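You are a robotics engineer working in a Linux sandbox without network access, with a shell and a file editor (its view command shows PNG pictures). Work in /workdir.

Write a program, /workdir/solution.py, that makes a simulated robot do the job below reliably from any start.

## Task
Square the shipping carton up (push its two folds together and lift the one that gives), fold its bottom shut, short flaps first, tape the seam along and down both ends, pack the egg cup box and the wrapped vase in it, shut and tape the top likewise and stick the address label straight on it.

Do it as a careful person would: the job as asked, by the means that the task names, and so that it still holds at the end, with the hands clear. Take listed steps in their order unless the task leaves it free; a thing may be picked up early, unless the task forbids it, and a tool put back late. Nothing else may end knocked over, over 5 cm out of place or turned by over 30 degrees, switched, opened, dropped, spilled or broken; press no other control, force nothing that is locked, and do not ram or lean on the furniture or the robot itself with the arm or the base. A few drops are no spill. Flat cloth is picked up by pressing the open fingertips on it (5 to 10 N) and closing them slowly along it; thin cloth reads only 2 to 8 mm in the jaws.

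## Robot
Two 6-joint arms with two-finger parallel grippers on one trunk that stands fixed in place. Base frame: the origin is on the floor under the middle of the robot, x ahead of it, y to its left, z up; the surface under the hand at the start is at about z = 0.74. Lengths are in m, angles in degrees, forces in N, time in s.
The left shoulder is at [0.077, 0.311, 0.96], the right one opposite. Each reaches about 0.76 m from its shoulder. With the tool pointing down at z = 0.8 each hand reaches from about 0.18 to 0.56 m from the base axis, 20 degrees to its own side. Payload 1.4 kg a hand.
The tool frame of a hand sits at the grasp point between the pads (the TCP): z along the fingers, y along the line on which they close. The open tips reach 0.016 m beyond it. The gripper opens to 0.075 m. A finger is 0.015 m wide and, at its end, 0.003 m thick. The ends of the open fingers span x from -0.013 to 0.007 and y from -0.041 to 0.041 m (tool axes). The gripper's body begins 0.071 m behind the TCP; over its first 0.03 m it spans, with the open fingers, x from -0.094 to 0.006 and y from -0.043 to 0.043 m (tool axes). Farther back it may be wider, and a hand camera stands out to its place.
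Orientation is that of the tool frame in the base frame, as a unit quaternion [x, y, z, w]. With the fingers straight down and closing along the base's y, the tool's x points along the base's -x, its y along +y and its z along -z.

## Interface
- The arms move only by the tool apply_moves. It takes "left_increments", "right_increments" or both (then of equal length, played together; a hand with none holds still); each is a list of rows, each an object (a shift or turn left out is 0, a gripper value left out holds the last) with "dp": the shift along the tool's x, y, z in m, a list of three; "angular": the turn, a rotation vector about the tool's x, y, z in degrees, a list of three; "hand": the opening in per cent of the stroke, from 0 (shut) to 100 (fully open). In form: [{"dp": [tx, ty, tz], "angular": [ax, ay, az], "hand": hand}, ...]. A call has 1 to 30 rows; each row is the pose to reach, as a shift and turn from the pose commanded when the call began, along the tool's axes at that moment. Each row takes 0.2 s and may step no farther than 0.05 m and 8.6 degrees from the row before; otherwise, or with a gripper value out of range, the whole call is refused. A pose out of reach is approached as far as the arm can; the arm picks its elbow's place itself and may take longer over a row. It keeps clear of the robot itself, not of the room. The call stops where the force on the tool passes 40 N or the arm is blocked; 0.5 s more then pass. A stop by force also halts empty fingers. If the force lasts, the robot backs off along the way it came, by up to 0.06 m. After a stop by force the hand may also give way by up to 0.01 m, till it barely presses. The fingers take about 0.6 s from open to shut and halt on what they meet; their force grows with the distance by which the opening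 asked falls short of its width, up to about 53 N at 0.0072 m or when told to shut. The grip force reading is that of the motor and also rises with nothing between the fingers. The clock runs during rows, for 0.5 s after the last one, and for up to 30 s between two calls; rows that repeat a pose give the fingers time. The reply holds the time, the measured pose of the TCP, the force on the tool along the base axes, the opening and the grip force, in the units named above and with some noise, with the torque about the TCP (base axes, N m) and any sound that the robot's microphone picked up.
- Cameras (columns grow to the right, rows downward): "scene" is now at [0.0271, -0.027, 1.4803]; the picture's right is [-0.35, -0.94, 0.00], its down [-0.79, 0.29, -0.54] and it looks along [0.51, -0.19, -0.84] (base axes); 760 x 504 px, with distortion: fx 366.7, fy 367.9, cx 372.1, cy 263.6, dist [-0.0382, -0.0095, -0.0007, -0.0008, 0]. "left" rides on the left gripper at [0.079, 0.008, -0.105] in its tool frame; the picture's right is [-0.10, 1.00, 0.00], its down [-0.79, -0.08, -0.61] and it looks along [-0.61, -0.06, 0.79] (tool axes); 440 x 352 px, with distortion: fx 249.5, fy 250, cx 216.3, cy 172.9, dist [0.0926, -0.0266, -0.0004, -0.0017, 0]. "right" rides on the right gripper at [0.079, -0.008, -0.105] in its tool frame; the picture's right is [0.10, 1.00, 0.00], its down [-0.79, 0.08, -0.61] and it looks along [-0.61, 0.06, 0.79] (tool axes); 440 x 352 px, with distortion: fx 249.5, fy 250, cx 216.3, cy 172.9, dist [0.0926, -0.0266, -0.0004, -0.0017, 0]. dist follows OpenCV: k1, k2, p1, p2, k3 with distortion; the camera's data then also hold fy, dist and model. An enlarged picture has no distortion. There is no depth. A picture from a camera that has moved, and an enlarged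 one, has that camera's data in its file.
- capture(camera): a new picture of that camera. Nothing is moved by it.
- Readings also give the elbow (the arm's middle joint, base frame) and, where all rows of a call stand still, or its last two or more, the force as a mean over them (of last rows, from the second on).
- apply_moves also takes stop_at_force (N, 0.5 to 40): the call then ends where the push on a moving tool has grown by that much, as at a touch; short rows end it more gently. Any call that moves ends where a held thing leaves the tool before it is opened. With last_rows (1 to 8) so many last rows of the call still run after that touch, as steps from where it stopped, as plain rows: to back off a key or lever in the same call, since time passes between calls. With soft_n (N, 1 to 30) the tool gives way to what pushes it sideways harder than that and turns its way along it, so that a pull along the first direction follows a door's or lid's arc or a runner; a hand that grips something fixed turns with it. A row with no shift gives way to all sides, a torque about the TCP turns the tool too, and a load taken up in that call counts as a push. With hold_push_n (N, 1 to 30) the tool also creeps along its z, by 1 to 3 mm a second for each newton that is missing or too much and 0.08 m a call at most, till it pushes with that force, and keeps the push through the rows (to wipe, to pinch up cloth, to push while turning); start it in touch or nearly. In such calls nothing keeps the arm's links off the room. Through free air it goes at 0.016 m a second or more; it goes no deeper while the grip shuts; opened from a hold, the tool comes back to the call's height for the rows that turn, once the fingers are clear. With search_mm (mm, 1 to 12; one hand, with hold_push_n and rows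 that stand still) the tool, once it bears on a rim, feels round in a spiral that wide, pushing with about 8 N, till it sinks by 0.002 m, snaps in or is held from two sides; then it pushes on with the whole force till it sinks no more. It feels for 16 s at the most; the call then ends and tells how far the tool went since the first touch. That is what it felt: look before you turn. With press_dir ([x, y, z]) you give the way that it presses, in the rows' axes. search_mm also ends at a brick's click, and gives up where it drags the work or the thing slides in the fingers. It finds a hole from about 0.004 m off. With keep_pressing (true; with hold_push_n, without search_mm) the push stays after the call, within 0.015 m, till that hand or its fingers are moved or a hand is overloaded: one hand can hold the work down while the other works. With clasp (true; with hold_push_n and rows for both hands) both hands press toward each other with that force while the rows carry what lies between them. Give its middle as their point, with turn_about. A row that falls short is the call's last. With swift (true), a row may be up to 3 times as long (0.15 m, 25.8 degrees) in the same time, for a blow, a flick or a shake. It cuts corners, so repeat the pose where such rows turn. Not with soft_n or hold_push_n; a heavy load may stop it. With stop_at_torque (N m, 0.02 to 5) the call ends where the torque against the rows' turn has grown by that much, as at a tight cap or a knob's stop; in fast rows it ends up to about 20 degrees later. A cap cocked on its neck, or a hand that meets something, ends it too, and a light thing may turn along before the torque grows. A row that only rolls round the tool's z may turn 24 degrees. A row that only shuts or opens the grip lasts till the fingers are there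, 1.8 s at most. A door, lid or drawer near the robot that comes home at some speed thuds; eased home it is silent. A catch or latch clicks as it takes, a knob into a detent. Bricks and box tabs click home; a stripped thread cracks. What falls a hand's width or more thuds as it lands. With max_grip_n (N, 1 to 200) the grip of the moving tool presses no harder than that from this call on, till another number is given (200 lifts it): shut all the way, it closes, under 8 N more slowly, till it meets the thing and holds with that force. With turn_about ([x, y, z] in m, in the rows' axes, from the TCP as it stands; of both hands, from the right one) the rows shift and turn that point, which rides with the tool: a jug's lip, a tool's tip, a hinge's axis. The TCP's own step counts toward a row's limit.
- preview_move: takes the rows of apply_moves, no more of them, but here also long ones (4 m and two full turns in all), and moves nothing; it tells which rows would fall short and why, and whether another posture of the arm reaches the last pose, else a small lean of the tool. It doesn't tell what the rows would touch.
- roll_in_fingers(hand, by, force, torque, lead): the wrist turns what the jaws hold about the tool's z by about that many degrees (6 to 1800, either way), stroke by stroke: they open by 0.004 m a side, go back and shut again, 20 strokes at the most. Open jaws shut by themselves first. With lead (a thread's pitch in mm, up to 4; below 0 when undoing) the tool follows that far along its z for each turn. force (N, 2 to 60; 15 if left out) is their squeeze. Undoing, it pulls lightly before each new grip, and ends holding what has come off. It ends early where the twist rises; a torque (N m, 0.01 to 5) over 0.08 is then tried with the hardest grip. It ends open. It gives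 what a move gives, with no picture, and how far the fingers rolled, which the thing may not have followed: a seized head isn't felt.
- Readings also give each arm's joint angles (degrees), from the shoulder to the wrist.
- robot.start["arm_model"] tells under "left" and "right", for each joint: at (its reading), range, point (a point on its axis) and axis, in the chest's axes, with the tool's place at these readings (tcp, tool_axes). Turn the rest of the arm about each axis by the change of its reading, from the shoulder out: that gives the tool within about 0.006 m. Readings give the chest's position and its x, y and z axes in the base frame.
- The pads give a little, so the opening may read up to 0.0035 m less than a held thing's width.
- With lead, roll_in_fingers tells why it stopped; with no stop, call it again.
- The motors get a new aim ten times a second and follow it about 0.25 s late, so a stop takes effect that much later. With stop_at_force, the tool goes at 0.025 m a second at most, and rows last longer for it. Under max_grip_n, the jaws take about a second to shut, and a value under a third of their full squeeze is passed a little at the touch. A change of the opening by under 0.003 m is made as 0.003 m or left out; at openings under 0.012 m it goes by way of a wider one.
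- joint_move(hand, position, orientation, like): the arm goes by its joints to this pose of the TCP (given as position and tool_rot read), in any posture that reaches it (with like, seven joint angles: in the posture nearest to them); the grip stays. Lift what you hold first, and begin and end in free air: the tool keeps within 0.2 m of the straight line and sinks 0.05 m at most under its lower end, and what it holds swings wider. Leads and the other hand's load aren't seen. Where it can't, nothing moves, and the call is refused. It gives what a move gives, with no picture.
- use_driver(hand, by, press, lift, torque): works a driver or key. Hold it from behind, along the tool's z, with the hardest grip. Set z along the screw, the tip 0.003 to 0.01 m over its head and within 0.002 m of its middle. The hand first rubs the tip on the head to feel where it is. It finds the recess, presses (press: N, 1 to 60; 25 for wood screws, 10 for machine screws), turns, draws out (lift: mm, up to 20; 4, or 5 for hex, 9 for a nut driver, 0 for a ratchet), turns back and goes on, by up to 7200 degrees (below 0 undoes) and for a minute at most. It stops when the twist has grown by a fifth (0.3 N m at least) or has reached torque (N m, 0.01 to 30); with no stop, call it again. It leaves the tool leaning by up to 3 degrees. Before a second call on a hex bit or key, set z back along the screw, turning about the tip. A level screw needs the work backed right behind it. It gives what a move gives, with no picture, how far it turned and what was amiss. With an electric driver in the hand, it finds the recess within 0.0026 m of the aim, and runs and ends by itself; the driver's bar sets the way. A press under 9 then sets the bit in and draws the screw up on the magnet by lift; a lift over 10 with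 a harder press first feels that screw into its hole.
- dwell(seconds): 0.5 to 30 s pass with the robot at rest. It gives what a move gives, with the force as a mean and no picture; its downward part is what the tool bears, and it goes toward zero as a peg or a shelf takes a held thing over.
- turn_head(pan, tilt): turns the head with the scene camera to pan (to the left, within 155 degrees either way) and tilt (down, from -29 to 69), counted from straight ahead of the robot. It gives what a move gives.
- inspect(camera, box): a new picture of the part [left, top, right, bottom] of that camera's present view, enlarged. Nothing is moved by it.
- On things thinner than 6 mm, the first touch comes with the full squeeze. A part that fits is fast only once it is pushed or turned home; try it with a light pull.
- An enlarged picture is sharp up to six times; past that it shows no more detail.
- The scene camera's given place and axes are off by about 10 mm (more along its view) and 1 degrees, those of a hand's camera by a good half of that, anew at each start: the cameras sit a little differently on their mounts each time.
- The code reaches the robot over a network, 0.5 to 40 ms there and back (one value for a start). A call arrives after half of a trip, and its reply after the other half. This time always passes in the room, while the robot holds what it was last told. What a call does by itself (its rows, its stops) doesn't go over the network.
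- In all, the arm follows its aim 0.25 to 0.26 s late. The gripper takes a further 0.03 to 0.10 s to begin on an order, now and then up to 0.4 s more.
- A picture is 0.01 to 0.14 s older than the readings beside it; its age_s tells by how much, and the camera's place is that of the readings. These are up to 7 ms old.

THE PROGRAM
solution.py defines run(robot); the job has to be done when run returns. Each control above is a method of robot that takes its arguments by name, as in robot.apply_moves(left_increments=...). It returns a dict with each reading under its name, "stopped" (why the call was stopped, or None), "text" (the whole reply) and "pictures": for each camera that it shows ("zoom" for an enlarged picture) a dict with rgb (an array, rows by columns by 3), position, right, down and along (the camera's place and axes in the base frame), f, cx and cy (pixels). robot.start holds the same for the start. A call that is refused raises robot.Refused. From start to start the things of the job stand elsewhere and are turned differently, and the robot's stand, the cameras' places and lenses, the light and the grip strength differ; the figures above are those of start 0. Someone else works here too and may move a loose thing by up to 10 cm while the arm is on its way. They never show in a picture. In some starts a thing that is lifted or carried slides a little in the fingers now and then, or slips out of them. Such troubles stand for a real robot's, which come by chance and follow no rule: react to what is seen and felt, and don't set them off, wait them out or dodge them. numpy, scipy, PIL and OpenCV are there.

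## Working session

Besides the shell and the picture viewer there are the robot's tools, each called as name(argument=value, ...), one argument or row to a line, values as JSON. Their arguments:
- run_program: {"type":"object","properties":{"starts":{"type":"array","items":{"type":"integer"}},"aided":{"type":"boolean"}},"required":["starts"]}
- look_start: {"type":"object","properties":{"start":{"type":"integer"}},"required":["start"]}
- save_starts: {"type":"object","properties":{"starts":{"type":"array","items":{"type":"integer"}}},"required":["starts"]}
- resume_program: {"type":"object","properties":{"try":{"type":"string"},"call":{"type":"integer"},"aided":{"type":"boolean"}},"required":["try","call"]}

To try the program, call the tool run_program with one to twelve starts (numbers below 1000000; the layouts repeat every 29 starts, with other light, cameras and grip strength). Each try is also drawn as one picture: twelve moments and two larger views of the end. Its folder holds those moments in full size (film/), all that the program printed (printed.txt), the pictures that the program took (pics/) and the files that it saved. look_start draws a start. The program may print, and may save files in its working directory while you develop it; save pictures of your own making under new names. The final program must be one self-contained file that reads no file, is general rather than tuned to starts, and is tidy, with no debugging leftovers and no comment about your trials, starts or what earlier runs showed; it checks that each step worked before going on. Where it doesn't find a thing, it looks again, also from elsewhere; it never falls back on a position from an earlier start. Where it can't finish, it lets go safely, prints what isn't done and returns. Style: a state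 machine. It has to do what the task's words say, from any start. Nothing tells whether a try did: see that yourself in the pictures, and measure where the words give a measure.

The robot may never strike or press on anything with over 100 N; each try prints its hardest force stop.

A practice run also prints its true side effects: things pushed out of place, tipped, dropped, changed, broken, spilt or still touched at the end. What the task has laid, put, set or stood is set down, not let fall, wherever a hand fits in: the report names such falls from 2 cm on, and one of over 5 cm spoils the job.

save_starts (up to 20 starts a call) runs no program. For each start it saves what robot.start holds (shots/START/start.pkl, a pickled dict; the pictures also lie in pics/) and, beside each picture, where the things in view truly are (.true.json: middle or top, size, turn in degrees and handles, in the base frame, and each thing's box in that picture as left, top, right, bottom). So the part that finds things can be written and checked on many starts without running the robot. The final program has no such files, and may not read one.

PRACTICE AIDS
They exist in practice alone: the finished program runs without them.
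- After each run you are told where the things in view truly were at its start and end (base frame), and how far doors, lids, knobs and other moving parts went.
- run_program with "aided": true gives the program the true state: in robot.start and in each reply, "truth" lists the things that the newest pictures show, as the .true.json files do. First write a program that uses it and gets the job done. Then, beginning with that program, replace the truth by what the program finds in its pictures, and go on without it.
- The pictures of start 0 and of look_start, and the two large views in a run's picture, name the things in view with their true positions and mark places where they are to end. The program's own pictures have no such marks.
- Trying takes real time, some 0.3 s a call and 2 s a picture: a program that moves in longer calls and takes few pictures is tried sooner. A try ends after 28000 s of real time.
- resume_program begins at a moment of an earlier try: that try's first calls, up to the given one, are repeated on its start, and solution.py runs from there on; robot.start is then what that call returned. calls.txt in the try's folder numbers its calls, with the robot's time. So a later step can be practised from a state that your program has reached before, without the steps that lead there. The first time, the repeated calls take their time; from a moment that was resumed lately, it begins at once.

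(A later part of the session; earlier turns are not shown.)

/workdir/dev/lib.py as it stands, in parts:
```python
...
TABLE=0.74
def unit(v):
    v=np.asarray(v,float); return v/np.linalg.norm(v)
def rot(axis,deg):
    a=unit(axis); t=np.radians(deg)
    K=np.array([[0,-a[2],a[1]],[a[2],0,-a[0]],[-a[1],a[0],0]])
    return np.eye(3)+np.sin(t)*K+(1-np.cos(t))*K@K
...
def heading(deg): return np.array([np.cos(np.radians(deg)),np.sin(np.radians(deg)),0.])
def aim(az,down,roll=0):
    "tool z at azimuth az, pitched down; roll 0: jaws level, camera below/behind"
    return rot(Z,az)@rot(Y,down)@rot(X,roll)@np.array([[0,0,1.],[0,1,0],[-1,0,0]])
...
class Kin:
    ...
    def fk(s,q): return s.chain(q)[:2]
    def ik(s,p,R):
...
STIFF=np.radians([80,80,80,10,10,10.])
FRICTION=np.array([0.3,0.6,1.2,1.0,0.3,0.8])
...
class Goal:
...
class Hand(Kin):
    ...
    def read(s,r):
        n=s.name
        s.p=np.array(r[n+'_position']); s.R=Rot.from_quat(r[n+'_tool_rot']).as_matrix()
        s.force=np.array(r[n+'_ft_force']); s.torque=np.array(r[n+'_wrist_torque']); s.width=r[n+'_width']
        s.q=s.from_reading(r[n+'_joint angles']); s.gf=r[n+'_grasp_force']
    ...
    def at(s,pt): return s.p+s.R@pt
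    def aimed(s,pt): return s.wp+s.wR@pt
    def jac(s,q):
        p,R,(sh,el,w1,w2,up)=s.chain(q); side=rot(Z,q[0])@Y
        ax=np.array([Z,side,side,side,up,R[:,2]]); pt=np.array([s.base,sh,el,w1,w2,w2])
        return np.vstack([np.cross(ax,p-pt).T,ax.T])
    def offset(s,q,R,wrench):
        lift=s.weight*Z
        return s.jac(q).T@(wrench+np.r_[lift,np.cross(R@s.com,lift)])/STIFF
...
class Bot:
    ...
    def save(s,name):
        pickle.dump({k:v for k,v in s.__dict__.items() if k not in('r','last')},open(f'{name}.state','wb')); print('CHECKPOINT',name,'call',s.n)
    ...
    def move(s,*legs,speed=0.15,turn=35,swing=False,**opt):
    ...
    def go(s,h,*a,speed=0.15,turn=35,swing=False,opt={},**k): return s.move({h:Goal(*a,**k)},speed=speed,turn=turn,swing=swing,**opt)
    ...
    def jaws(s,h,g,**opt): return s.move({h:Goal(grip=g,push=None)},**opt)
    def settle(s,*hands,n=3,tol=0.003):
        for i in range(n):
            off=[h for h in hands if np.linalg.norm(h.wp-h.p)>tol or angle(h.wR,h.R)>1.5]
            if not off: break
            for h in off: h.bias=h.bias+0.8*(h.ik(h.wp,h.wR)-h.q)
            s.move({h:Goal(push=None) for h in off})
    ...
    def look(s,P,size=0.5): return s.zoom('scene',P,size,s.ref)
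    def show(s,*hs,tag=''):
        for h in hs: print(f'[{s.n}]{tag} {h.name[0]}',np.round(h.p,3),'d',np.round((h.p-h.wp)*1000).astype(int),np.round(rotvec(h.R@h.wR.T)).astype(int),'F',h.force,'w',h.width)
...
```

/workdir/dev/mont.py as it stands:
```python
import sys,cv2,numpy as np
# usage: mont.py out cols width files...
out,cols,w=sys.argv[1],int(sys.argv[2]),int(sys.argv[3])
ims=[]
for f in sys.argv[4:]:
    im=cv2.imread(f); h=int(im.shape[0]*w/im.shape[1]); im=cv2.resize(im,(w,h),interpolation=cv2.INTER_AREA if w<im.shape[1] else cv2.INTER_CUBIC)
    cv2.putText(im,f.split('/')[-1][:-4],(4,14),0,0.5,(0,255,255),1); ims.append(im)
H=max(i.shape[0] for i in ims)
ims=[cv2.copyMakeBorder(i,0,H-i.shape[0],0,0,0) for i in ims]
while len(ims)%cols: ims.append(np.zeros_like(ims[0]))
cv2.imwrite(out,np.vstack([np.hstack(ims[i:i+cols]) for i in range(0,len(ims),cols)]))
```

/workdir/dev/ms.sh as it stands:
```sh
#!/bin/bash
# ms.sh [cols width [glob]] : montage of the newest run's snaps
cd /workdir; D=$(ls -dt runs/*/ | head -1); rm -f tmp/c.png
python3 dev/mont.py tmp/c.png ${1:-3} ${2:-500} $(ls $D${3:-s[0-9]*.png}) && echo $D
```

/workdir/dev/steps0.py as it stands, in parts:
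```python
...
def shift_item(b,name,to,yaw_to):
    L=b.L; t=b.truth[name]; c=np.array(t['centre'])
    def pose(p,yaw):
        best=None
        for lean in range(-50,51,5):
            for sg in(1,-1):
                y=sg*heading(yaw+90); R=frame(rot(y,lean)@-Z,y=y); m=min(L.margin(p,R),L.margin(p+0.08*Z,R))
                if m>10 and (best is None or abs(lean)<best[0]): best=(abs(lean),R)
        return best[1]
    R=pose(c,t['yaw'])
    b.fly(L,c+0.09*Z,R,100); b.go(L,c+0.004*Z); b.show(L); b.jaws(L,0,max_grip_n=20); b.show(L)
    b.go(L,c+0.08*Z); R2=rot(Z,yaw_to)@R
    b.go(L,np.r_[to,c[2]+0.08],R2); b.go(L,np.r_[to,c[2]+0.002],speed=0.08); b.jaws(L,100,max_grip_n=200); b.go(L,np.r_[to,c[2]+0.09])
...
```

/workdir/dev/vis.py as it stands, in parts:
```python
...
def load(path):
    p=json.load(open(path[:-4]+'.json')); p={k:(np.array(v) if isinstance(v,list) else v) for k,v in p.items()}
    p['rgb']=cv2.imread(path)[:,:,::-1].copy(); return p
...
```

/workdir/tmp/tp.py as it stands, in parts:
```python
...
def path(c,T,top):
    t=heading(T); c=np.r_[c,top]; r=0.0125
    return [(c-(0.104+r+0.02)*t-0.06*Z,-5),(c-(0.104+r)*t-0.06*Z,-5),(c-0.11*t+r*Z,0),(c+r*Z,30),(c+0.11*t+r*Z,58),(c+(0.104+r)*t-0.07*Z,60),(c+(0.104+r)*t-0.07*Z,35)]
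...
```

View /workdir/runs/004_start0/pics/005_zoom.png

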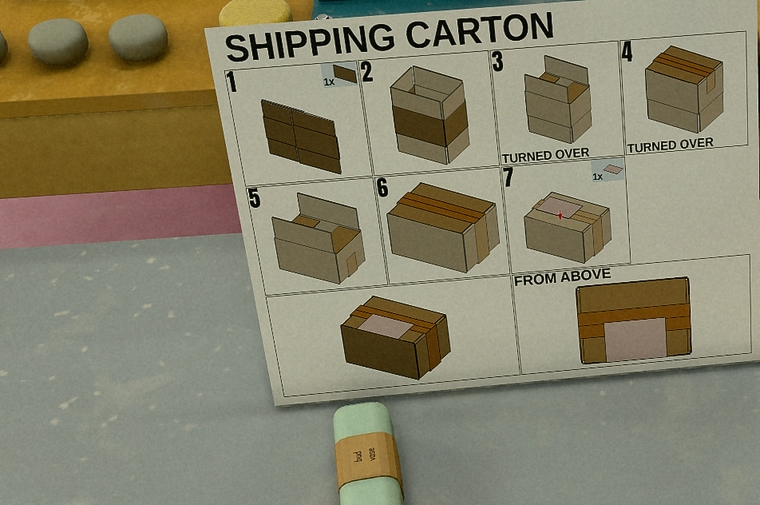

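View /workdir/runs/022_start0/s075_rel.png

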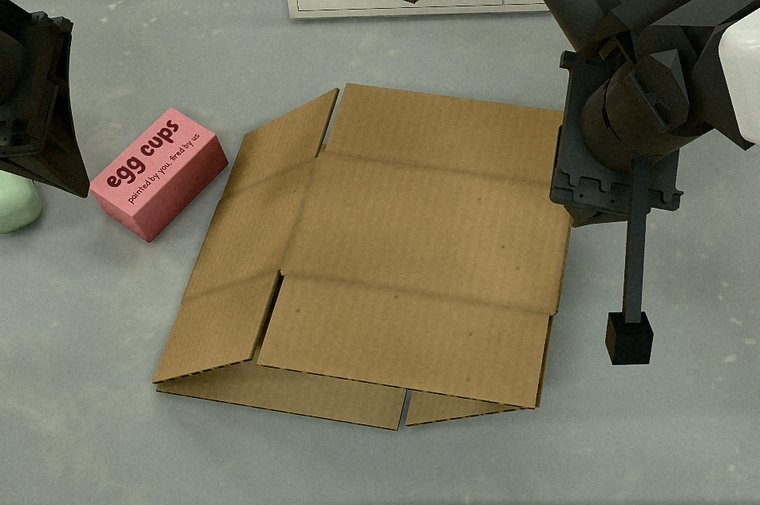

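```bash
cd /workdir; python3 - <<'E'
import sys; sys.path.insert(0,'dev')
from lib import *
s=pickle.load(open('runs/021_start0/a90.state','rb'))
print(s['mem']); 
for h in (s['L'],s['R']):
    print(h.name,h.p,h.wp,h.cp,h.q,h.wrench); print(h.R); print('tip',h.at(TIP))
for n,t in s['truth'].items(): print(n,{k:v for k,v in t.items() if k not in('box','name')})
E
```

```text
{'B': array([0.4092, 0.0726, 0.7417]), 'C': array([ 0.3942, -0.0696,  0.7417]), 'ex': array([-0.1045, -0.9945,  0.    ]), 'c1': array([0.4147, 0.0974, 0.79  ])}
left [0.4238 0.2795 0.7536] [0.4249 0.2765 0.7545] [0.3989 0.2832 0.7305] [  4.3  39.9 106.8  25.7 -18.8   7.9] [ -0.1045  -0.9945 -12.       0.0467   0.0286  -0.0028]
[[-0.9832  0.106   0.1486]
 [ 0.0552  0.9486 -0.3116]
 [-0.174  -0.2981 -0.9385]]
tip [0.4262 0.2745 0.7386]
right [0.4037 0.0615 0.9081] [0.4044 0.0748 0.8965] [0.4053 0.0904 0.9023] [45.  40.1 67.2 52.9 -7.4 51.7] [ 0.2091  1.989  -0.      0.0296 -0.0031  0.0099]
[[-0.938   0.1078  0.3294]
 [ 0.1628  0.976   0.1443]
 [-0.3059  0.189  -0.9331]]
tip [0.409  0.0638 0.8932]
shipping carton {'centre': [0.418, 0.148, 0.75], 'size': [0.2, 0.106, 0.004], 'yaw': -100.0, 'tilt': 3, 'foot_top_z': [0.742, 0.757]}
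egg cup box {'centre': [0.504, 0.31, 0.763], 'size': [0.1, 0.054, 0.046], 'yaw': -35.0, 'tilt': 0, 'foot_top_z': [0.74, 0.786]}
shipping carton inside {'top': [0.372, 0.16, 0.821], 'size': [0.188, 0.128], 'yaw': -100.0}
wrapped vase {'centre': [0.514, 0.459, 0.762], 'size': [0.125, 0.046, 0.044], 'yaw': 31.0, 'tilt': 0, 'foot_top_z': [0.74, 0.784]}
address label {'centre': [0.317, -0.351, 0.815], 'size': [0.076, 0.114, 0.0], 'yaw': -76.0, 'tilt': 0, 'foot_top_z': [0.814, 0.816]}
shipping carton back bottom flap {'centre': [0.335, 0.186, 0.892], 'handles': [[0.302, 0.159, 0.893]], 'moves': 'turns', 'axis': [-0.17, -0.98, 0.05], 'pivot': [0.37, 0.18, 0.892], 'now': 0.0, 'shut_open': [90.0, 0.0]}
shipping carton back wall {'centre': [0.422, 0.171, 0.891], 'moves': 'turns', 'axis': [-0.99, 0.17, 0.0], 'pivot': [0.405, 0.073, 0.895], 'now': 83.7, 'shut_open': [90.0, 0.0]}
shipping carton front bottom flap {'centre': [0.33, 0.164, 0.75], 'handles': [[0.309, 0.2, 0.748]], 'moves': 'turns', 'axis': [0.17, 0.98, -0.05], 'pivot': [0.365, 0.157, 0.75], 'now': 0.1, 'shut_open': [90.0, 0.0]}
shipping carton left bottom flap {'centre': [0.353, 0.274, 0.815], 'handles': [[0.327, 0.283, 0.837]], 'moves': 'turns', 'axis': [0.03, 0.16, 0.99], 'pivot': [0.389, 0.268, 0.815], 'now': 0.0, 'shut_open': [90.0, 0.0]}
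shipping carton back top flap {'centre': [0.51, 0.156, 0.891], 'handles': [[0.536, 0.151, 0.891]], 'moves': 'turns', 'axis': [0.17, 0.98, -0.05], 'pivot': [0.474, 0.162, 0.891], 'now': 0.0, 'shut_open': [90.0, 0.0]}
label feeder {'centre': [0.342, -0.344, 0.777], 'size': [0.12, 0.118, 0.075], 'yaw': -76.0, 'tilt': 0, 'foot_top_z': [0.74, 0.815]}
shipping carton left wall {'centre': [0.437, 0.26, 0.815], 'moves': 'turns', 'axis': [-0.99, 0.17, 0.0], 'pivot': [0.439, 0.269, 0.884], 'now': 96.3, 'shut_open': [90.0, 0.0]}
shipping carton front top flap {'centre': [0.505, 0.133, 0.749], 'handles': [[0.532, 0.129, 0.749]], 'moves': 'turns', 'axis': [-0.17, -0.98, 0.05], 'pivot': [0.47, 0.139, 0.749], 'now': 0.1, 'shut_open': [90.0, 0.0]}
shipping carton left top flap {'centre': [0.521, 0.245, 0.815], 'handles': [[0.548, 0.241, 0.814]], 'moves': 'turns', 'axis': [-0.03, -0.16, -0.99], 'pivot': [0.486, 0.252, 0.815], 'now': 0.0, 'shut_open': [90.0, 0.0]}
red tape gun {'centre': [0.593, -0.413, 0.769], 'size': [0.307, 0.125, 0.058], 'yaw': 114.0, 'tilt': 0, 'foot_top_z': [0.74, 0.798], 'handles': [[0.647, -0.492, 0.769]]}
leaflet {'centre': [0.8, 0.016, 0.873], 'size': [0.42, 0.193, 0.265], 'yaw': -88.0, 'tilt': 0, 'foot_top_z': [0.74, 1.005]}
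shipping carton right wall {'centre': [0.402, 0.06, 0.826], 'moves': 'turns', 'axis': [-0.99, 0.17, 0.0], 'pivot': [0.401, 0.05, 0.757], 'now': 96.3, 'shut_open': [90.0, 0.0]}
shipping carton right bottom flap {'centre': [0.319, 0.074, 0.826], 'handles': [[0.291, 0.075, 0.804]], 'moves': 'turns', 'axis': [-0.03, -0.16, -0.99], 'pivot': [0.354, 0.068, 0.826], 'now': -0.0, 'shut_open': [90.0, 0.0]}
shipping carton right top flap {'centre': [0.486, 0.045, 0.826], 'handles': [[0.513, 0.04, 0.826]], 'moves': 'turns', 'axis': [0.03, 0.16, 0.99], 'pivot': [0.451, 0.051, 0.826], 'now': -0.0, 'shut_open': [90.0, 0.0]}
```

View /workdir/runs/021_start0/s073_a.png

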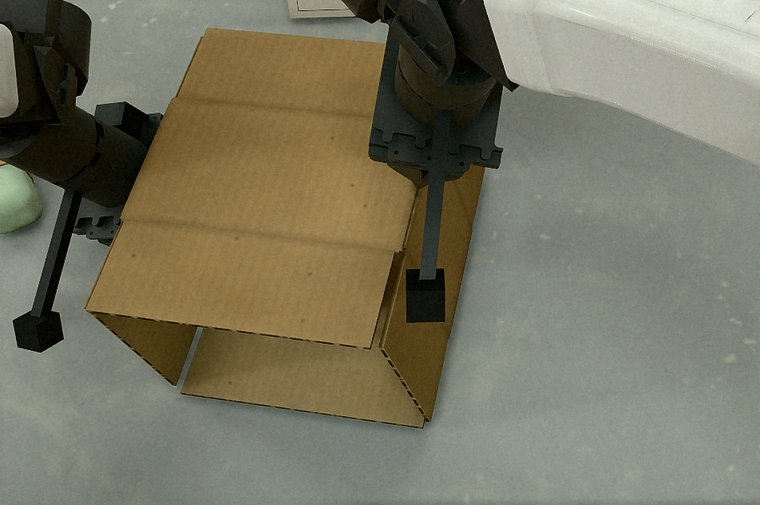

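```bash
cd /workdir; cat >> dev/steps0.py <<'E'
def tube(b):
    "fold A, ex, ey, opening angle of a tube lying on its front wall"
    t=b.truth['shipping carton']; ex=heading(t['yaw']); A=np.array(t['centre'])-0.1*ex; A[2]=TABLE
    return A,ex,np.cross(Z,ex),b.truth['shipping carton left wall']['now'],t['yaw']
def overfold(b,top=140,log=True):
    L,R=b.L,b.R; A,ex,ey,th0,yaw=tube(b); B=A+0.202*ex+0.002*Z
    ML=rot(ey,-60)@aim(yaw+90,85,0); MR=rot(ey,30)@aim(yaw+90,65,0)
    FACE=np.array([-0.003,0.0076,-0.004]); EDGE=np.array([-0.003,0.003,0.016]); HEEL=np.array([-0.003,0.003,0.016])
    def push(th,gap=0,f=3.5):
        w=np.cos(np.radians(th))*ex+np.sin(np.radians(th))*Z; n=np.cross(w,ey)
        n=n if n@ex*np.sin(np.radians(th))>0 else -n
        F=-f*n if th<100 else f*unit(-n-0.7*Z)*1.4
        if th<73: return Goal(B+0.143*w+gap*ex,MR,0,push=-f*ex,at=FACE)
        return Goal(B+0.12*w+(gap+0.002)*n,MR,0,push=F,at=EDGE)
    g=push(th0,0.03,0)
    b.move({L:Goal(A-0.04*ex+0.1*Z,ML,0,at=HEEL),R:Goal(g.p+0.08*Z,MR,0,at=FACE)},swing=True,speed=0.22,turn=40)
    b.move({L:Goal(A-0.015*ex+0.015*Z,at=HEEL),R:g}); b.settle(L,R)
    b.go(L,A-0.012*ex,at=HEEL,speed=0.03); b.go(L,at=HEEL,push=-8*Z); b.show(L,R)
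    def rep(th):
        if log: b.snap(f'o{th}',A+0.08*ex+0.05*Z,0.55); print(th,tube(b)[3],tube(b)[0],b.truth['shipping carton']['tilt'],R.force,L.force)
    B=B-0.012*ex
    b.move({R:push(th0,0,1)},speed=0.05)
    b.move(*[{R:push(t)} for t in range(int(th0)+10,91,10)],speed=0.08); rep(90)
    b.move(*[{R:push(t)} for t in(100,110,120)],speed=0.08); rep(120)
    b.move({R:push(130),L:Goal(A-0.014*ex+0.004*Z,at=HEEL)},{R:push(top),L:Goal(A-0.06*ex+0.01*Z,at=HEEL)},speed=0.08); rep(top)
    b.move(*[{R:push(t,0,f)} for t,f in((125,2),(110,1),(95,0),(85,0))],{R:push(85,0.04,0),L:Goal(A-0.1*ex+0.05*Z,at=HEEL)},speed=0.08); rep(0)
E
cat > dev/exp.py <<'E'
from lib import *
from steps0 import *
def run(robot):
    b=Bot(robot,'/workdir/runs/022_start0/free.state'); L,R=b.L,b.R
    b.look([0.42,0.1,0.75],0.8); print(tube(b), b.tr('egg cup box'))
    shift_item(b,'egg cup box',[0.33,0.5],0)
    b.go(L,[0.35,0.4,0.95])
    b.look([0.42,0.1,0.75],0.8); b.save('free2')
    overfold(b); b.save('square')
E
python3 dev/dry.py
```

```text
line 47 left margin 1 [0.4408 0.3394 0.8618] [ 19.  57.  59.  87. -41.  45.]
line 48 left margin 1 [0.4457 0.3112 0.8079] [ 19.  70.  56.  87. -53.  43.]
90 41.5 [0.4384 0.2685 0.74  ] 0 [ 1.7  1.2 -0.2] [-0.4 -0.2 -0.9]
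120 41.5 [0.4384 0.2685 0.74  ] 0 [ 1.7  1.2 -0.2] [-0.4 -0.2 -0.9]
line 56 left margin 1 [0.4509 0.3308 0.7508] [ 21.  81.  45.  87. -52.  47.]
140 41.5 [0.4384 0.2685 0.74  ] 0 [ 1.7  1.2 -0.2] [-0.4 -0.2 -0.9]Traceback (most recent call last):
  File "/workdir/dev/dry.py", line 28, in <module>
    exp.run(Fake()); print('dry ok')
    ~~~~~~~^^^^^^^^
  File "/workdir/dev/exp.py", line 9, in run
    overfold(b); b.save('square')
    ~~~~~~~~^^^
  File "/workdir/dev/steps0.py", line 57, in overfold
    b.move(*[{R:push(t,0,f)} for t,f in((125,2),(110,1),(95,0),(85,0))],{R:push(85,0.04,0),L:Goal(A-0.1*ex+0.05*Z,at=HEEL)},speed=0.08); rep(0)
    ~~~~~~^^^^^^^^^^^^^^^^^^^^^^^^^^^^^^^^^^^^^^^^^^^^^^^^^^^^^^^^^^^^^^^^^^^^^^^^^^^^^^^^^^^^^^^^^^^^^^^^^^^^^^^^^^^^^^^^^^^^^^^^^^^^^
  File "/workdir/dev/lib.py", line 120, in move
    if q1 is None: raise RuntimeError('unreachable %s %s'%(h.name,p1))
                   ^^^^^^^^^^^^^^^^^^^^^^^^^^^^^^^^^^^^^^^^^^^^^^^^^^^
RuntimeError: unreachable left [0.4535 0.3796 0.8004]
```

```bash
cd /workdir; sed -i 's/ML=rot(ey,-60)@aim(yaw+90,85,0)/ML=rot(ey,-58)@aim(yaw+90,62,0)/' dev/steps0.py; python3 dev/dry.py
```

```text
90 41.5 [0.4384 0.2685 0.74  ] 0 [ 1.7  1.2 -0.2] [-0.4 -0.2 -0.9]
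120 41.5 [0.4384 0.2685 0.74  ] 0 [ 1.7  1.2 -0.2] [-0.4 -0.2 -0.9]
140 41.5 [0.4384 0.2685 0.74  ] 0 [ 1.7  1.2 -0.2] [-0.4 -0.2 -0.9]
0 41.5 [0.4384 0.2685 0.74  ] 0 [ 1.7  1.2 -0.2] [-0.4 -0.2 -0.9]
dry ok
```

resume_program(
  try="022_start0",
  call=76,
  aided=true,
)

```text
start 0: the program ran to its end; ended at 158 s after 27 calls; force stops 0; side effects: none; picture: runs/028_start0/film.png
truly, at the start (base frame, m): shipping carton middle [0.418, -0.008, 0.742], turned -100.0 degrees; egg cup box middle [0.435, 0.176, 0.763], turned -57.0 degrees; shipping carton inside top [0.372, 0.001, 0.813], turned -100.0 degrees; wrapped vase middle [0.605, 0.137, 0.762], turned 7.0 degrees; address label middle [0.317, -0.351, 0.815], turned -76.0 degrees; shipping carton back bottom flap middle [0.305, -0.129, 0.751], turned to 0.0 degrees (shut 90.0, open 0.0); shipping carton back wall middle [0.393, -0.146, 0.751], turned to 178.0 degrees (shut 90.0, open 0.0); shipping carton front bottom flap middle [0.331, 0.008, 0.742], turned to 0.0 degrees (shut 90.0, open 0.0); shipping carton left bottom flap middle [0.34, 0.037, 0.748], turned to 0.0 degrees (shut 90.0, open 0.0); shipping carton back top flap middle [0.48, -0.162, 0.751], turned to 0.0 degrees (shut 90.0, open 0.0); label feeder middle [0.342, -0.344, 0.777], turned -76.0 degrees; shipping carton left wall middle [0.424, 0.022, 0.748], turned to 2.0 degrees (shut 90.0, open 0.0); shipping carton front top flap middle [0.506, -0.024, 0.742], turned to 0.0 degrees (shut 90.0, open 0.0); shipping carton left top flap middle [0.507, 0.006, 0.748], turned to 0.0 degrees (shut 90.0, open 0.0); red tape gun middle [0.593, -0.413, 0.769], turned 114.0 degrees
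truly, at the end (base frame, m): shipping carton middle [0.418, 0.166, 0.742], turned -98.0 degrees; egg cup box middle [0.53, 0.365, 0.763], turned -49.0 degrees; shipping carton inside top [0.371, 0.173, 0.813], turned -98.0 degrees; wrapped vase middle [0.514, 0.459, 0.762], turned 31.0 degrees; address label middle [0.317, -0.351, 0.815], turned -76.0 degrees; shipping carton back wall middle [0.401, 0.052, 0.825], turned to 145.3 degrees (shut 90.0, open 0.0); shipping carton back bottom flap middle [0.313, 0.065, 0.825], turned to 0.0 degrees (shut 90.0, open 0.0); shipping carton right wall middle [0.394, 0.009, 0.782], turned to 34.7 degrees (shut 90.0, open 0.0); shipping carton back top flap middle [0.489, 0.039, 0.825], turned to 0.0 degrees (shut 90.0, open 0.0); shipping carton right bottom flap middle [0.31, 0.021, 0.782], turned to -0.0 degrees (shut 90.0, open 0.0); shipping carton left wall middle [0.424, 0.209, 0.785], turned to 34.7 degrees (shut 90.0, open 0.0); shipping carton left top flap middle [0.508, 0.196, 0.785], turned to 0.0 degrees (shut 90.0, open 0.0); shipping carton left bottom flap middle [0.34, 0.221, 0.785], turned to 0.0 degrees (shut 90.0, open 0.0); shipping carton front bottom flap middle [0.33, 0.179, 0.742], turned to 0.1 degrees (shut 90.0, open 0.0); shipping carton front top flap middle [0.506, 0.153, 0.742], turned to 0.4 degrees (shut 90.0, open 0.0); label feeder middle [0.342, -0.344, 0.777], turned -76.0 degrees
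truly, parts that move: shipping carton back bottom flap turns from 90 (shut) to 0 (open) degrees: 0 at the start, 0 to 0 on the way, 0 at the end; shipping carton back wall turns from 90 (shut) to 0 (open) degrees: 178 at the start, 83.7 to 178 on the way, 145.3 at the end; shipping carton front bottom flap turns from 90 (shut) to 0 (open) degrees: 0 at the start, 0 to 0.1 on the way, 0.1 at the end; shipping carton left bottom flap turns from 90 (shut) to 0 (open) degrees: 0 at the start, 0 to 0 on the way, 0 at the end; shipping carton back top flap turns from 90 (shut) to 0 (open) degrees: 0 at the start, 0 to 0 on the way, 0 at the end; shipping carton left wall turns from 90 (shut) to 0 (open) degrees: 2 at the start, 2 to 96.3 on the way, 34.7 at the end; shipping carton front top flap turns from 90 (shut) to 0 (open) degrees: 0 at the start, 0 to 0.4 on the way, 0.4 at the end; shipping carton left top flap turns from 90 (shut) to 0 (open) degrees: 0 at the start, 0 to 0 on the way, 0 at the end
(array([0.4384, 0.2685, 0.74  ]), array([-0.1736, -0.9848,  0.    ]), array([ 0.9848, -0.1736,  0.    ]), 41.5, -100.0) {'centre': [0.504, 0.31, 0.763], 'yaw': -35.0, 'tilt': 0, 'foot_top_z': [0.74, 0.786], 'size': [0.1, 0.054, 0.046]}
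[79] l [0.497 0.305 0.766] d [-7 -5 -1] [-1  1 -1] F [-0.3  0.1  0.4] w 0.0748
[80] l [0.502 0.305 0.765] d [-2 -5 -2] [ 0  0 -1] F [ 1.7 -0.1  3. ] w 0.0535
STOP stopped in row 3 (left hand): the held thing left the tool; the commanded pose is now the measured one
CHECKPOINT free2 call 87
[94] l [0.435 0.288 0.772] d [ 3 -3 22] [-5 -1  0] F [-8.   1.4 25.6] w 0.0
[94] r [ 0.378 -0.069  0.826] d [ 0  1 -2] [0 0 0] F [-1.1  2.2 -1. ] w 0.0
90 41.5 [0.4384 0.2685 0.74  ] 0 [-1.8 -0.8  0.3] [-6.4  0.5 24.7]
120 41.5 [0.4384 0.2685 0.74  ] 0 [-2.1 -2.2  1. ] [-6.6  1.4 25.2]
140 40.2 [0.4384 0.2685 0.74  ] 0 [-2.  -3.   0.2] [-0.7 -3.4  8.8]
0 34.7 [0.4319 0.265  0.74  ] 0 [0.9 1.2 0.5] [-1.8 -1.8  1.9]
CHECKPOINT square call 103
```

```bash
cd /workdir; dev/ms.sh 2 600
```

```text
runs/028_start0/
```

View /workdir/tmp/c.png

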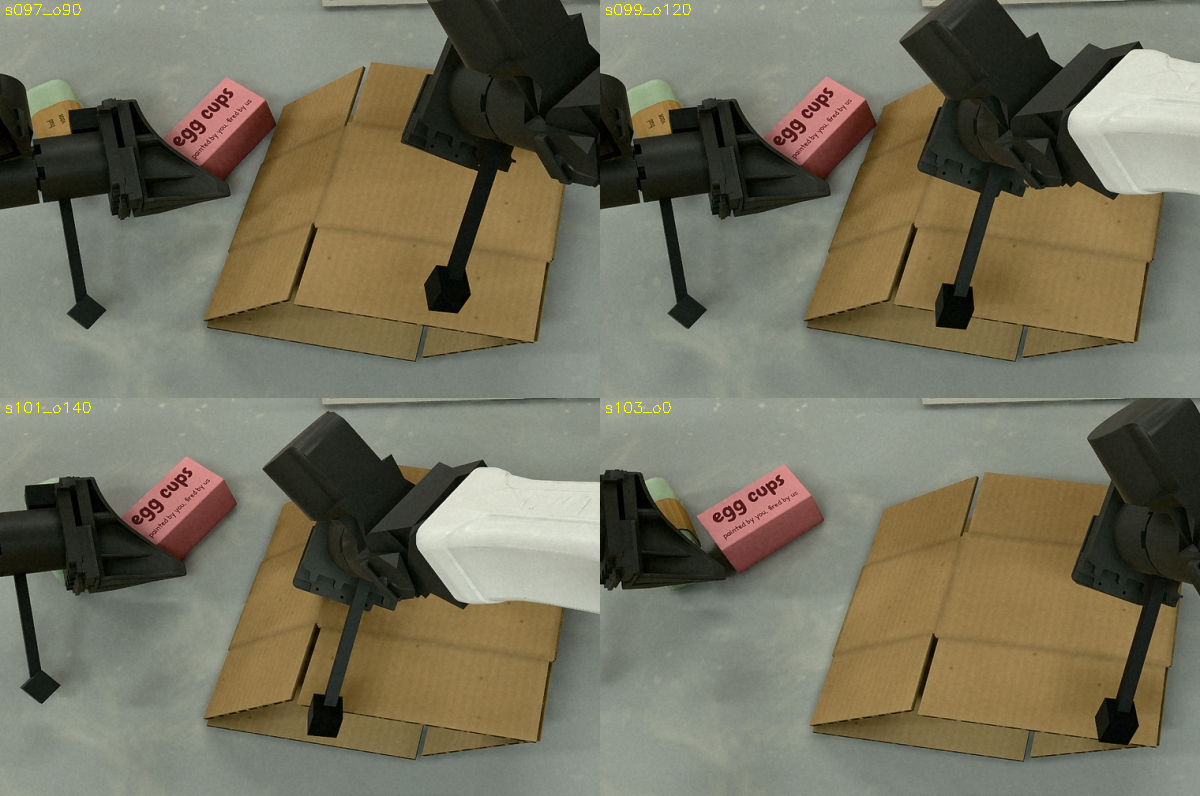

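```bash
cd /workdir; python3 - <<'E'
s=open('dev/steps0.py').read()
i=s.index('def overfold')
s=s[:i]+'''def overfold(b,top=140,log=True):
    L,R=b.L,b.R; A,ex,ey,th0,yaw=tube(b); B=A+0.202*ex+0.002*Z
    ML=rot(ey,-58)@aim(yaw+90,62,0); MR=rot(ey,30)@aim(yaw+90,65,0)
    FACE=np.array([-0.003,0.011,-0.019]); EDGE=np.array([-0.003,0.003,0.016])
    def push(th,gap=0,f=3.5):
        w=np.cos(np.radians(th))*ex+np.sin(np.radians(th))*Z; n=np.sin(np.radians(th))*ex-np.cos(np.radians(th))*Z
        F=-f*n if th<100 else f*unit(-n-0.7*Z)*1.4
        if th<73: return Goal(B+0.143*w+gap*ex,MR,0,push=-f*ex,at=FACE)
        return Goal(B+0.108*w+(gap+0.002)*n,MR,0,push=F,at=EDGE)
    g=push(th0,0.03,0)
    b.move({L:Goal(A-0.04*ex+0.1*Z,ML,0,at=EDGE),R:Goal(g.p+0.08*Z,MR,0,at=FACE)},swing=True,speed=0.22,turn=40)
    b.move({L:Goal(A-0.015*ex+0.015*Z,at=EDGE),R:g}); b.settle(L,R)
    b.go(L,A-0.012*ex,at=EDGE,speed=0.03); b.go(L,at=EDGE,push=-8*Z); b.show(L,R)
    def rep(th):
        if log: b.snap(f'o{th}',A+0.08*ex+0.05*Z,0.55); print(th,tube(b)[3],tube(b)[0],b.truth['shipping carton']['tilt'],R.force,L.force,R.at(EDGE))
    B=B-0.012*ex
    b.move({R:push(th0,-0.01,3)},speed=0.05); rep(int(th0))
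    b.move(*[{R:push(t,-0.005)} for t in range(int(th0)+10,91,10)],speed=0.08); rep(90)
    b.move(*[{R:push(t)} for t in(100,110,120)],speed=0.08); rep(120)
    b.move({R:push(130),L:Goal(A-0.014*ex+0.004*Z,at=EDGE)},{R:push(top),L:Goal(A-0.06*ex+0.01*Z,at=EDGE)},speed=0.08); rep(top)
    b.move(*[{R:push(t,0,f)} for t,f in((125,2),(110,1),(95,0),(85,0))],{R:push(85,0.04,0),L:Goal(A-0.1*ex+0.05*Z,at=EDGE)},speed=0.08); rep(0)
'''
s=s.replace("""    b.go(L,c+0.08*Z); R2""","""    if not b.go(L,c+0.08*Z) or L.width<0.03:
        b.jaws(L,100); b.go(L,c+0.12*Z); b.go(L,[0.35,0.4,0.95]); b.look(c,0.5); return shift_item(b,name,to,yaw_to)
    R2""")
open('dev/steps0.py','w').write(s)
E
python3 dev/dry.py >/dev/null 2>tmp/err; tail -1 tmp/err
```

```text
RecursionError: maximum recursion depth exceeded
```

resume_program(
  try="022_start0",
  call=76,
  aided=true,
)

```text
start 0: the program ran to its end; ended at 157 s after 27 calls; force stops 0; side effects: none; picture: runs/029_start0/film.png
truly, at the start (base frame, m): shipping carton middle [0.418, -0.008, 0.742], turned -100.0 degrees; egg cup box middle [0.435, 0.176, 0.763], turned -57.0 degrees; shipping carton inside top [0.372, 0.001, 0.813], turned -100.0 degrees; wrapped vase middle [0.605, 0.137, 0.762], turned 7.0 degrees; address label middle [0.317, -0.351, 0.815], turned -76.0 degrees; shipping carton back bottom flap middle [0.305, -0.129, 0.751], turned to 0.0 degrees (shut 90.0, open 0.0); shipping carton back wall middle [0.393, -0.146, 0.751], turned to 178.0 degrees (shut 90.0, open 0.0); shipping carton front bottom flap middle [0.331, 0.008, 0.742], turned to 0.0 degrees (shut 90.0, open 0.0); shipping carton left bottom flap middle [0.34, 0.037, 0.748], turned to 0.0 degrees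 (shut 90.0, open 0.0); shipping carton back top flap middle [0.48, -0.162, 0.751], turned to 0.0 degrees (shut 90.0, open 0.0); label feeder middle [0.342, -0.344, 0.777], turned -76.0 degrees; shipping carton left wall middle [0.424, 0.022, 0.748], turned to 2.0 degrees (shut 90.0, open 0.0); shipping carton front top flap middle [0.506, -0.024, 0.742], turned to 0.0 degrees (shut 90.0, open 0.0); shipping carton left top flap middle [0.507, 0.006, 0.748], turned to 0.0 degrees (shut 90.0, open 0.0); red tape gun middle [0.593, -0.413, 0.769], turned 114.0 degrees
truly, at the end (base frame, m): shipping carton middle [0.421, 0.251, 0.742], turned -108.0 degrees; egg cup box middle [0.322, 0.5, 0.763], turned -35.0 degrees; shipping carton inside top [0.376, 0.265, 0.813], turned -108.0 degrees; wrapped vase middle [0.522, 0.483, 0.762], turned 22.0 degrees; address label middle [0.317, -0.351, 0.815], turned -76.0 degrees; shipping carton left wall middle [0.436, 0.298, 0.792], turned to 41.6 degrees (shut 90.0, open 0.0); shipping carton right wall middle [0.374, 0.105, 0.789], turned to 41.6 degrees (shut 90.0, open 0.0); shipping carton right top flap middle [0.455, 0.079, 0.789], turned to -0.0 degrees (shut 90.0, open 0.0); shipping carton back wall middle [0.389, 0.152, 0.839], turned to 138.4 degrees (shut 90.0, open 0.0); shipping carton left bottom flap middle [0.355, 0.324, 0.792], turned to 0.0 degrees (shut 90.0, open 0.0); shipping carton left top flap middle [0.517, 0.272, 0.792], turned to 0.0 degrees (shut 90.0, open 0.0); shipping carton back top flap middle [0.474, 0.124, 0.839], turned to 0.1 degrees (shut 90.0, open 0.0); shipping carton right bottom flap middle [0.293, 0.131, 0.789], turned to -0.0 degrees (shut 90.0, open 0.0); shipping carton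 back bottom flap middle [0.305, 0.179, 0.839], turned to 0.0 degrees (shut 90.0, open 0.0); shipping carton front bottom flap middle [0.337, 0.278, 0.742], turned to 0.9 degrees (shut 90.0, open 0.0); shipping carton front top flap middle [0.506, 0.224, 0.742], turned to 0.5 degrees (shut 90.0, open 0.0)
truly, parts that move: shipping carton back bottom flap turns from 90 (shut) to 0 (open) degrees: 0 at the start, 0 to 0 on the way, 0 at the end; shipping carton back wall turns from 90 (shut) to 0 (open) degrees: 178 at the start, 83.7 to 178 on the way, 138.4 at the end; shipping carton front bottom flap turns from 90 (shut) to 0 (open) degrees: 0 at the start, 0 to 0.9 on the way, 0.9 at the end; shipping carton left bottom flap turns from 90 (shut) to 0 (open) degrees: 0 at the start, 0 to 0 on the way, 0 at the end; shipping carton back top flap turns from 90 (shut) to 0 (open) degrees: 0 at the start, 0 to 0.1 on the way, 0.1 at the end; shipping carton left wall turns from 90 (shut) to 0 (open) degrees: 2 at the start, 2 to 96.3 on the way, 41.6 at the end; shipping carton front top flap turns from 90 (shut) to 0 (open) degrees: 0 at the start, 0 to 0.5 on the way, 0.5 at the end; shipping carton left top flap turns from 90 (shut) to 0 (open) degrees: 0 at the start, 0 to 0 on the way, 0 at the end
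(array([0.4384, 0.2685, 0.74  ]), array([-0.1736, -0.9848,  0.    ]), array([ 0.9848, -0.1736,  0.    ]), 41.5, -100.0) {'centre': [0.504, 0.31, 0.763], 'yaw': -35.0, 'tilt': 0, 'foot_top_z': [0.74, 0.786], 'size': [0.1, 0.054, 0.046]}
[79] l [0.497 0.306 0.767] d [-7 -5  0] [ 0  1 -1] F [-0.4  0.1  0.4] w 0.0748
[80] l [0.501 0.306 0.766] d [-3 -4 -1] [ 0  0 -1] F [-0.5  0.3  1.8] w 0.0535
CHECKPOINT free2 call 87
[93] l [0.434 0.294 0.745] d [ 2  3 -4] [ 1 -1  0] F [-1.   2.5  8.1] w 0.0
[93] r [ 0.384 -0.064  0.816] d [0 3 1] [1 0 0] F [-0.1  0.1  1.6] w 0.0
41 57.5 [0.4404 0.2815 0.74  ] 0 [-1.9 -2.1  0.8] [-1.4  0.9  7.4] [0.4148 0.0105 0.8285]
90 82.3 [0.4314 0.2865 0.74  ] 16 [-1.8 -3.1  0.9] [-1.3  0.1  8.4] [0.4146 0.0942 0.8871]
120 49.4 [0.4376 0.3051 0.74  ] 41 [-2.2 -2.8  0.5] [-1.7  2.4  8.2] [0.4056 0.137  0.8354]
140 50.1 [0.4536 0.3476 0.74  ] 30 [-2.8 -2.3  0.3] [-0.5 -1.2  0.1] [0.4096 0.1619 0.8071]
0 41.6 [0.4519 0.3461 0.74  ] 0 [ 1.9  1.2 -0.4] [-1.5 -1.7  2.4] [0.3979 0.0318 0.8438]
CHECKPOINT square call 103
```

```bash
cd /workdir; dev/ms.sh 3 500
```

```text
runs/029_start0/
```

View /workdir/tmp/c.png

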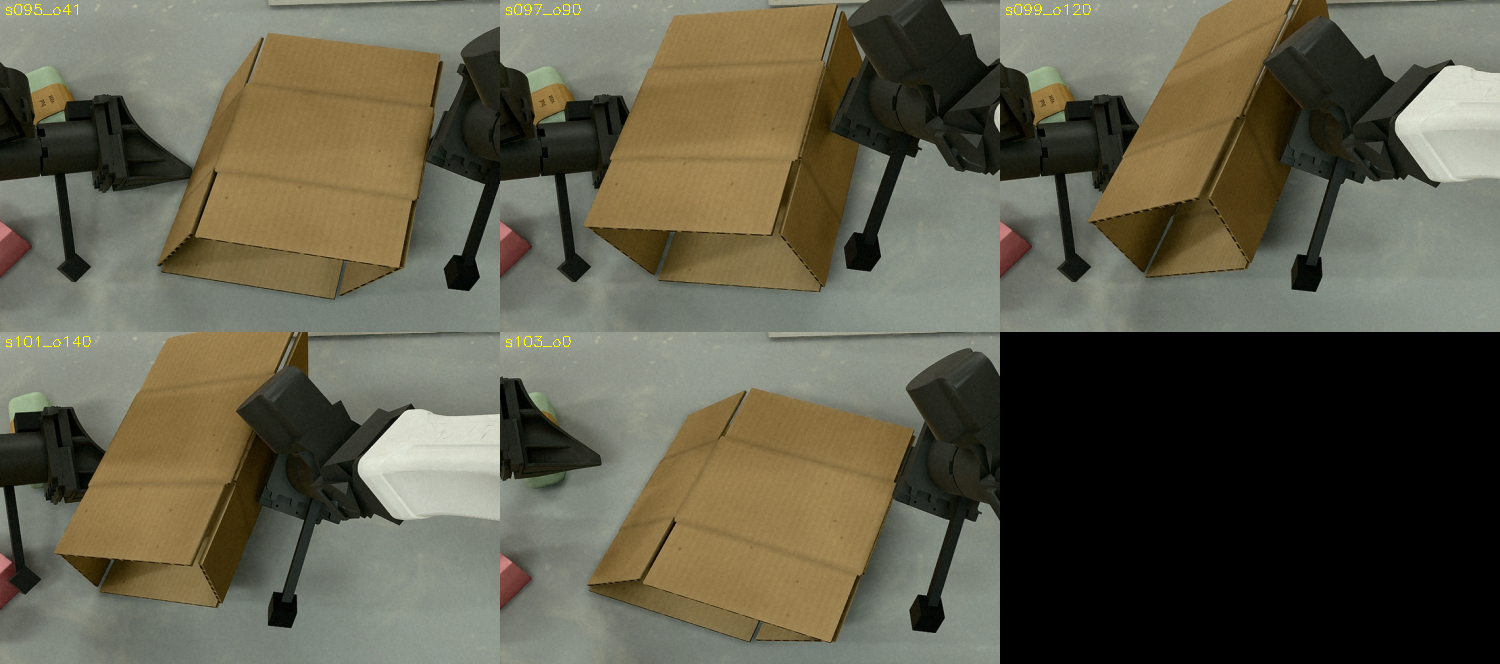

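```bash
cd /workdir; python3 - <<'E'
import sys; sys.path.insert(0,'dev')
from lib import *
h=Hand('right'); yaw=-100; ex=heading(yaw); ey=np.cross(Z,ex)
MR=rot(ey,30)@aim(yaw+90,65,0)
EDGE=np.array([-0.003,0.003,0.016])
for p in ([0.39,0.0,0.805],[0.40,0.07,0.849]):
    q=h.ik(np.array(p)-MR@EDGE,MR); print(q)
    F=-3*ex; off=h.offset(q,MR,np.r_[F,np.cross(MR@EDGE,F)]); print('off',off)
    p2,R2=h.fk(q+off); print(p2+R2@EDGE-p)
    J=h.jac(q); C=J[:3]@np.diag(1/np.degrees(STIFF))@J[:3].T; print(C*1000)
    print('fric',[np.round(J[:3,i]*np.radians(FRICTION[i])*1000,1) for i in range(6)])
E
sed -n 88,103p runs/029_start0/calls.txt; ls runs/029_start0/pics | head
```

```text
[ 38.0105  23.9607 125.8162  -8.0624  -0.628   54.5916]
off [ 0.5863 -0.2475 -0.6328 -2.7437  1.8393  0.5994]
[0.0045 0.0172 0.0137]
[[6.4229 0.5125 3.5258]
 [0.5125 5.2132 3.3924]
 [3.5258 3.3924 5.0634]]
fric [array([-1.5,  1.7,  0. ]), array([-1.2, -0.9, -4.3]), array([-6.4, -5. , -6.4]), array([-2.8, -2.2, -2.3]), array([-0.6,  0.6,  0.1]), array([0.1, 0.5, 0.3])]
[ 45.0072  27.2574 107.7165   7.0091  -4.9535  60.0989]
off [ 0.5814 -0.1954 -0.6085 -3.0271  1.6394  0.5994]
[0.0027 0.0179 0.0144]
[[ 6.2029 -0.0155  3.1441]
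 [-0.0155  5.5582  3.6581]
 [ 3.1441  3.6581  6.1021]]
fric [array([-1.9,  1.7,  0. ]), array([-0.7, -0.7, -4.9]), array([-5. , -5. , -7.3]), array([-2.5, -2.5, -2.3]), array([-0.7,  0.6,  0.1]), array([0.1, 0.5, 0.3])]
88 141.9 s apply_moves
89 143.1 s apply_moves
90 143.9 s apply_moves
91 144.7 s apply_moves
92 145.9 s apply_moves
93 146.8 s apply_moves
94 148.5 s apply_moves
95 148.6 s inspect
96 150.7 s apply_moves
97 150.8 s inspect
98 152.5 s apply_moves
99 152.5 s inspect
100 154.2 s apply_moves
101 154.2 s inspect
102 157.2 s apply_moves
103 157.2 s inspect
099_zoom.json
099_zoom.png
110_zoom.json
110_zoom.png
119_zoom.json
119_zoom.png
122_zoom.json
122_zoom.png
124_zoom.json
124_zoom.png
```

```bash
cd /workdir; python3 - <<'E'
s=open('dev/steps0.py').read()
i=s.index('def overfold')
s=s[:i]+'''def sin(a): return np.sin(np.radians(a))
def cos(a): return np.cos(np.radians(a))
def overfold(b,top=122,log=True):
    L,R=b.L,b.R; A,ex,ey,th0,yaw=tube(b); B=A+0.202*ex+0.002*Z
    ML=rot(ey,-58)@aim(yaw+90,62,0); MR=rot(ey,3)@aim(yaw+90,80,0)
    FACE=np.array([-0.003,0.010,-0.014]); EDGE=np.array([-0.003,0.003,0.016])
    def push(th,gap=0,k=1):
        w=cos(th)*ex+sin(th)*Z; r=0.143 if th<77 else 0.113
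        d=unit(0.2*ex+r*w); tau=min(0.4,0.009*(th-th0)+0.05); F=-k*d*tau/(r*np.linalg.norm(np.cross(w,d)))
        return Goal(B+r*w+gap*ex,MR,0,push=F,at=FACE if th<77 else EDGE)
    g=push(th0,0.03,0)
    b.move({L:Goal(A-0.04*ex+0.1*Z,ML,0,at=EDGE),R:Goal(g.p+0.08*Z,MR,0,at=FACE)},swing=True,speed=0.22,turn=40)
    b.move({L:Goal(A-0.015*ex+0.015*Z,at=EDGE),R:g}); b.settle(L,R)
    b.go(L,A-0.012*ex,at=EDGE,speed=0.03); b.go(L,at=EDGE,push=-8*Z)
    def rep(th):
        if log: b.snap(f'o{th}',A+0.08*ex+0.05*Z,0.55); print(th,tube(b)[3],tube(b)[0],b.truth['shipping carton']['tilt'],R.force,R.at(EDGE)-R.aimed(EDGE))
    B=B-0.012*ex
    b.move({R:push(th0)},speed=0.05); rep(int(th0))
    b.move(*[{R:push(t)} for t in range(int(th0)+10,96,10)],speed=0.08); rep(90)
    b.move(*[{R:push(t)} for t in(100,110,top)],speed=0.08); rep(top)
    b.move(*[{R:push(t,0,f)} for t,f in((105,0.6),(90,0.3),(78,0))],{R:push(78,0.05,0),L:Goal(A-0.06*ex+0.03*Z,at=EDGE)},speed=0.08)
    b.go(L,A-0.14*ex+0.2*Z,aim(0,70),at=EDGE,swing=True); rep(0)
def top_press(b,top=140):
    R=b.R; A,ex,ey,th0,yaw=tube(b); M=aim(yaw+100,85,0)
    def at(th,N,up=0):
        tau=min(0.4,0.009*(th-th0)); fh=(tau/0.14+N*cos(th))/sin(th)
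        return Goal(A+0.17*ex+0.14*(cos(th)*ex+sin(th)*Z)+(0.007+up)*Z,M,0,push=-N*Z-fh*ex*(N>0),at=TIP)
    def rep(th):
        b.snap(f't{th}',A+0.08*ex+0.05*Z,0.55); print(th,tube(b)[3],tube(b)[0],b.truth['shipping carton']['tilt'],R.force,R.at(TIP)-R.aimed(TIP))
    b.go(R,R.wp+0.05*Z); b.move({R:at(th0,0,0.03)}); b.move({R:at(th0,0)},{R:at(th0,7)},speed=0.04); rep(int(th0))
    b.move(*[{R:at(t,7)} for t in range(int(th0)+8,105,8)],speed=0.06); rep(100)
    b.move({R:at(112,6.5)},{R:at(122,5)},{R:at(132,4)},{R:at(top,3.5)},speed=0.06); rep(top)
    b.go(R,R.aimed(TIP)+0.02*Z+0.02*ex,at=TIP,speed=0.05); b.go(R,R.aimed(TIP)+0.06*Z+0.06*ex,at=TIP,speed=0.08); rep(0)
'''
s=s.replace("or L.width<0.03:","or L.width<0.03 and L.gf>0:")
open('dev/steps0.py','w').write(s)
E
cat > dev/exp.py <<'E'
from lib import *
from steps0 import *
def run(robot):
    b=Bot(robot,'/workdir/runs/029_start0/free2.state'); L,R=b.L,b.R
    overfold(b); b.save('over')
    top_press(b); b.save('square')
E
python3 dev/dry.py 2>&1 | grep -v '^[0-9]'
```

```text
Traceback (most recent call last):
  File "/workdir/dev/dry.py", line 28, in <module>
    exp.run(Fake()); print('dry ok')
    ~~~~~~~^^^^^^^^
  File "/workdir/dev/exp.py", line 5, in run
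    overfold(b); b.save('over')
    ~~~~~~~~^^^
  File "/workdir/dev/steps0.py", line 57, in overfold
    b.move(*[{R:push(t)} for t in(100,110,top)],speed=0.08); rep(top)
    ~~~~~~^^^^^^^^^^^^^^^^^^^^^^^^^^^^^^^^^^^^^^^^^^^^^^^^^
  File "/workdir/dev/lib.py", line 120, in move
    if q1 is None: raise RuntimeError('unreachable %s %s'%(h.name,p1))
                   ^^^^^^^^^^^^^^^^^^^^^^^^^^^^^^^^^^^^^^^^^^^^^^^^^^^
RuntimeError: unreachable right [0.4025 0.098  0.8683]
```

```bash
cd /workdir; sed -i 's/MR=rot(ey,3)@aim(yaw+90,80,0)/MR=rot(ey,8)@aim(yaw+90,52,0)/; s/M=aim(yaw+100,85,0)/M=aim(45,66,0)/' dev/steps0.py; python3 dev/dry.py 2>&1 | grep -v '^[0-9]'
```

```text
Traceback (most recent call last):
  File "/workdir/dev/dry.py", line 28, in <module>
    exp.run(Fake()); print('dry ok')
    ~~~~~~~^^^^^^^^
  File "/workdir/dev/exp.py", line 6, in run
    top_press(b); b.save('square')
    ~~~~~~~~~^^^
  File "/workdir/dev/steps0.py", line 69, in top_press
    b.move({R:at(112,6.5)},{R:at(122,5)},{R:at(132,4)},{R:at(top,3.5)},speed=0.06); rep(top)
    ~~~~~~^^^^^^^^^^^^^^^^^^^^^^^^^^^^^^^^^^^^^^^^^^^^^^^^^^^^^^^^^^^^^^^^^^^^^^^^
  File "/workdir/dev/lib.py", line 120, in move
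    if q1 is None: raise RuntimeError('unreachable %s %s'%(h.name,p1))
                   ^^^^^^^^^^^^^^^^^^^^^^^^^^^^^^^^^^^^^^^^^^^^^^^^^^^
RuntimeError: unreachable right [0.4133 0.1481 0.8914]
```

```bash
cd /workdir; python3 - <<'E'
s=open('dev/steps0.py').read()
s=s.replace("R=b.R; A,ex,ey,th0,yaw=tube(b); M=aim(45,66,0)","R=b.L; A,ex,ey,th0,yaw=tube(b); M=aim(yaw+85,88,0)").replace("A+0.17*ex+0.14*(cos","A+0.15*ex+0.14*(cos")
s=s.replace("b.go(R,R.wp+0.05*Z); b.move({R:at(th0,0,0.03)})","b.go(b.R,[0.35,-0.2,0.95]); b.move({R:at(th0,0,0.05)},swing=True)")
open('dev/steps0.py','w').write(s)
E
python3 dev/dry.py 2>&1 | grep -v '^[0-9]'
```

```text
dry ok
```

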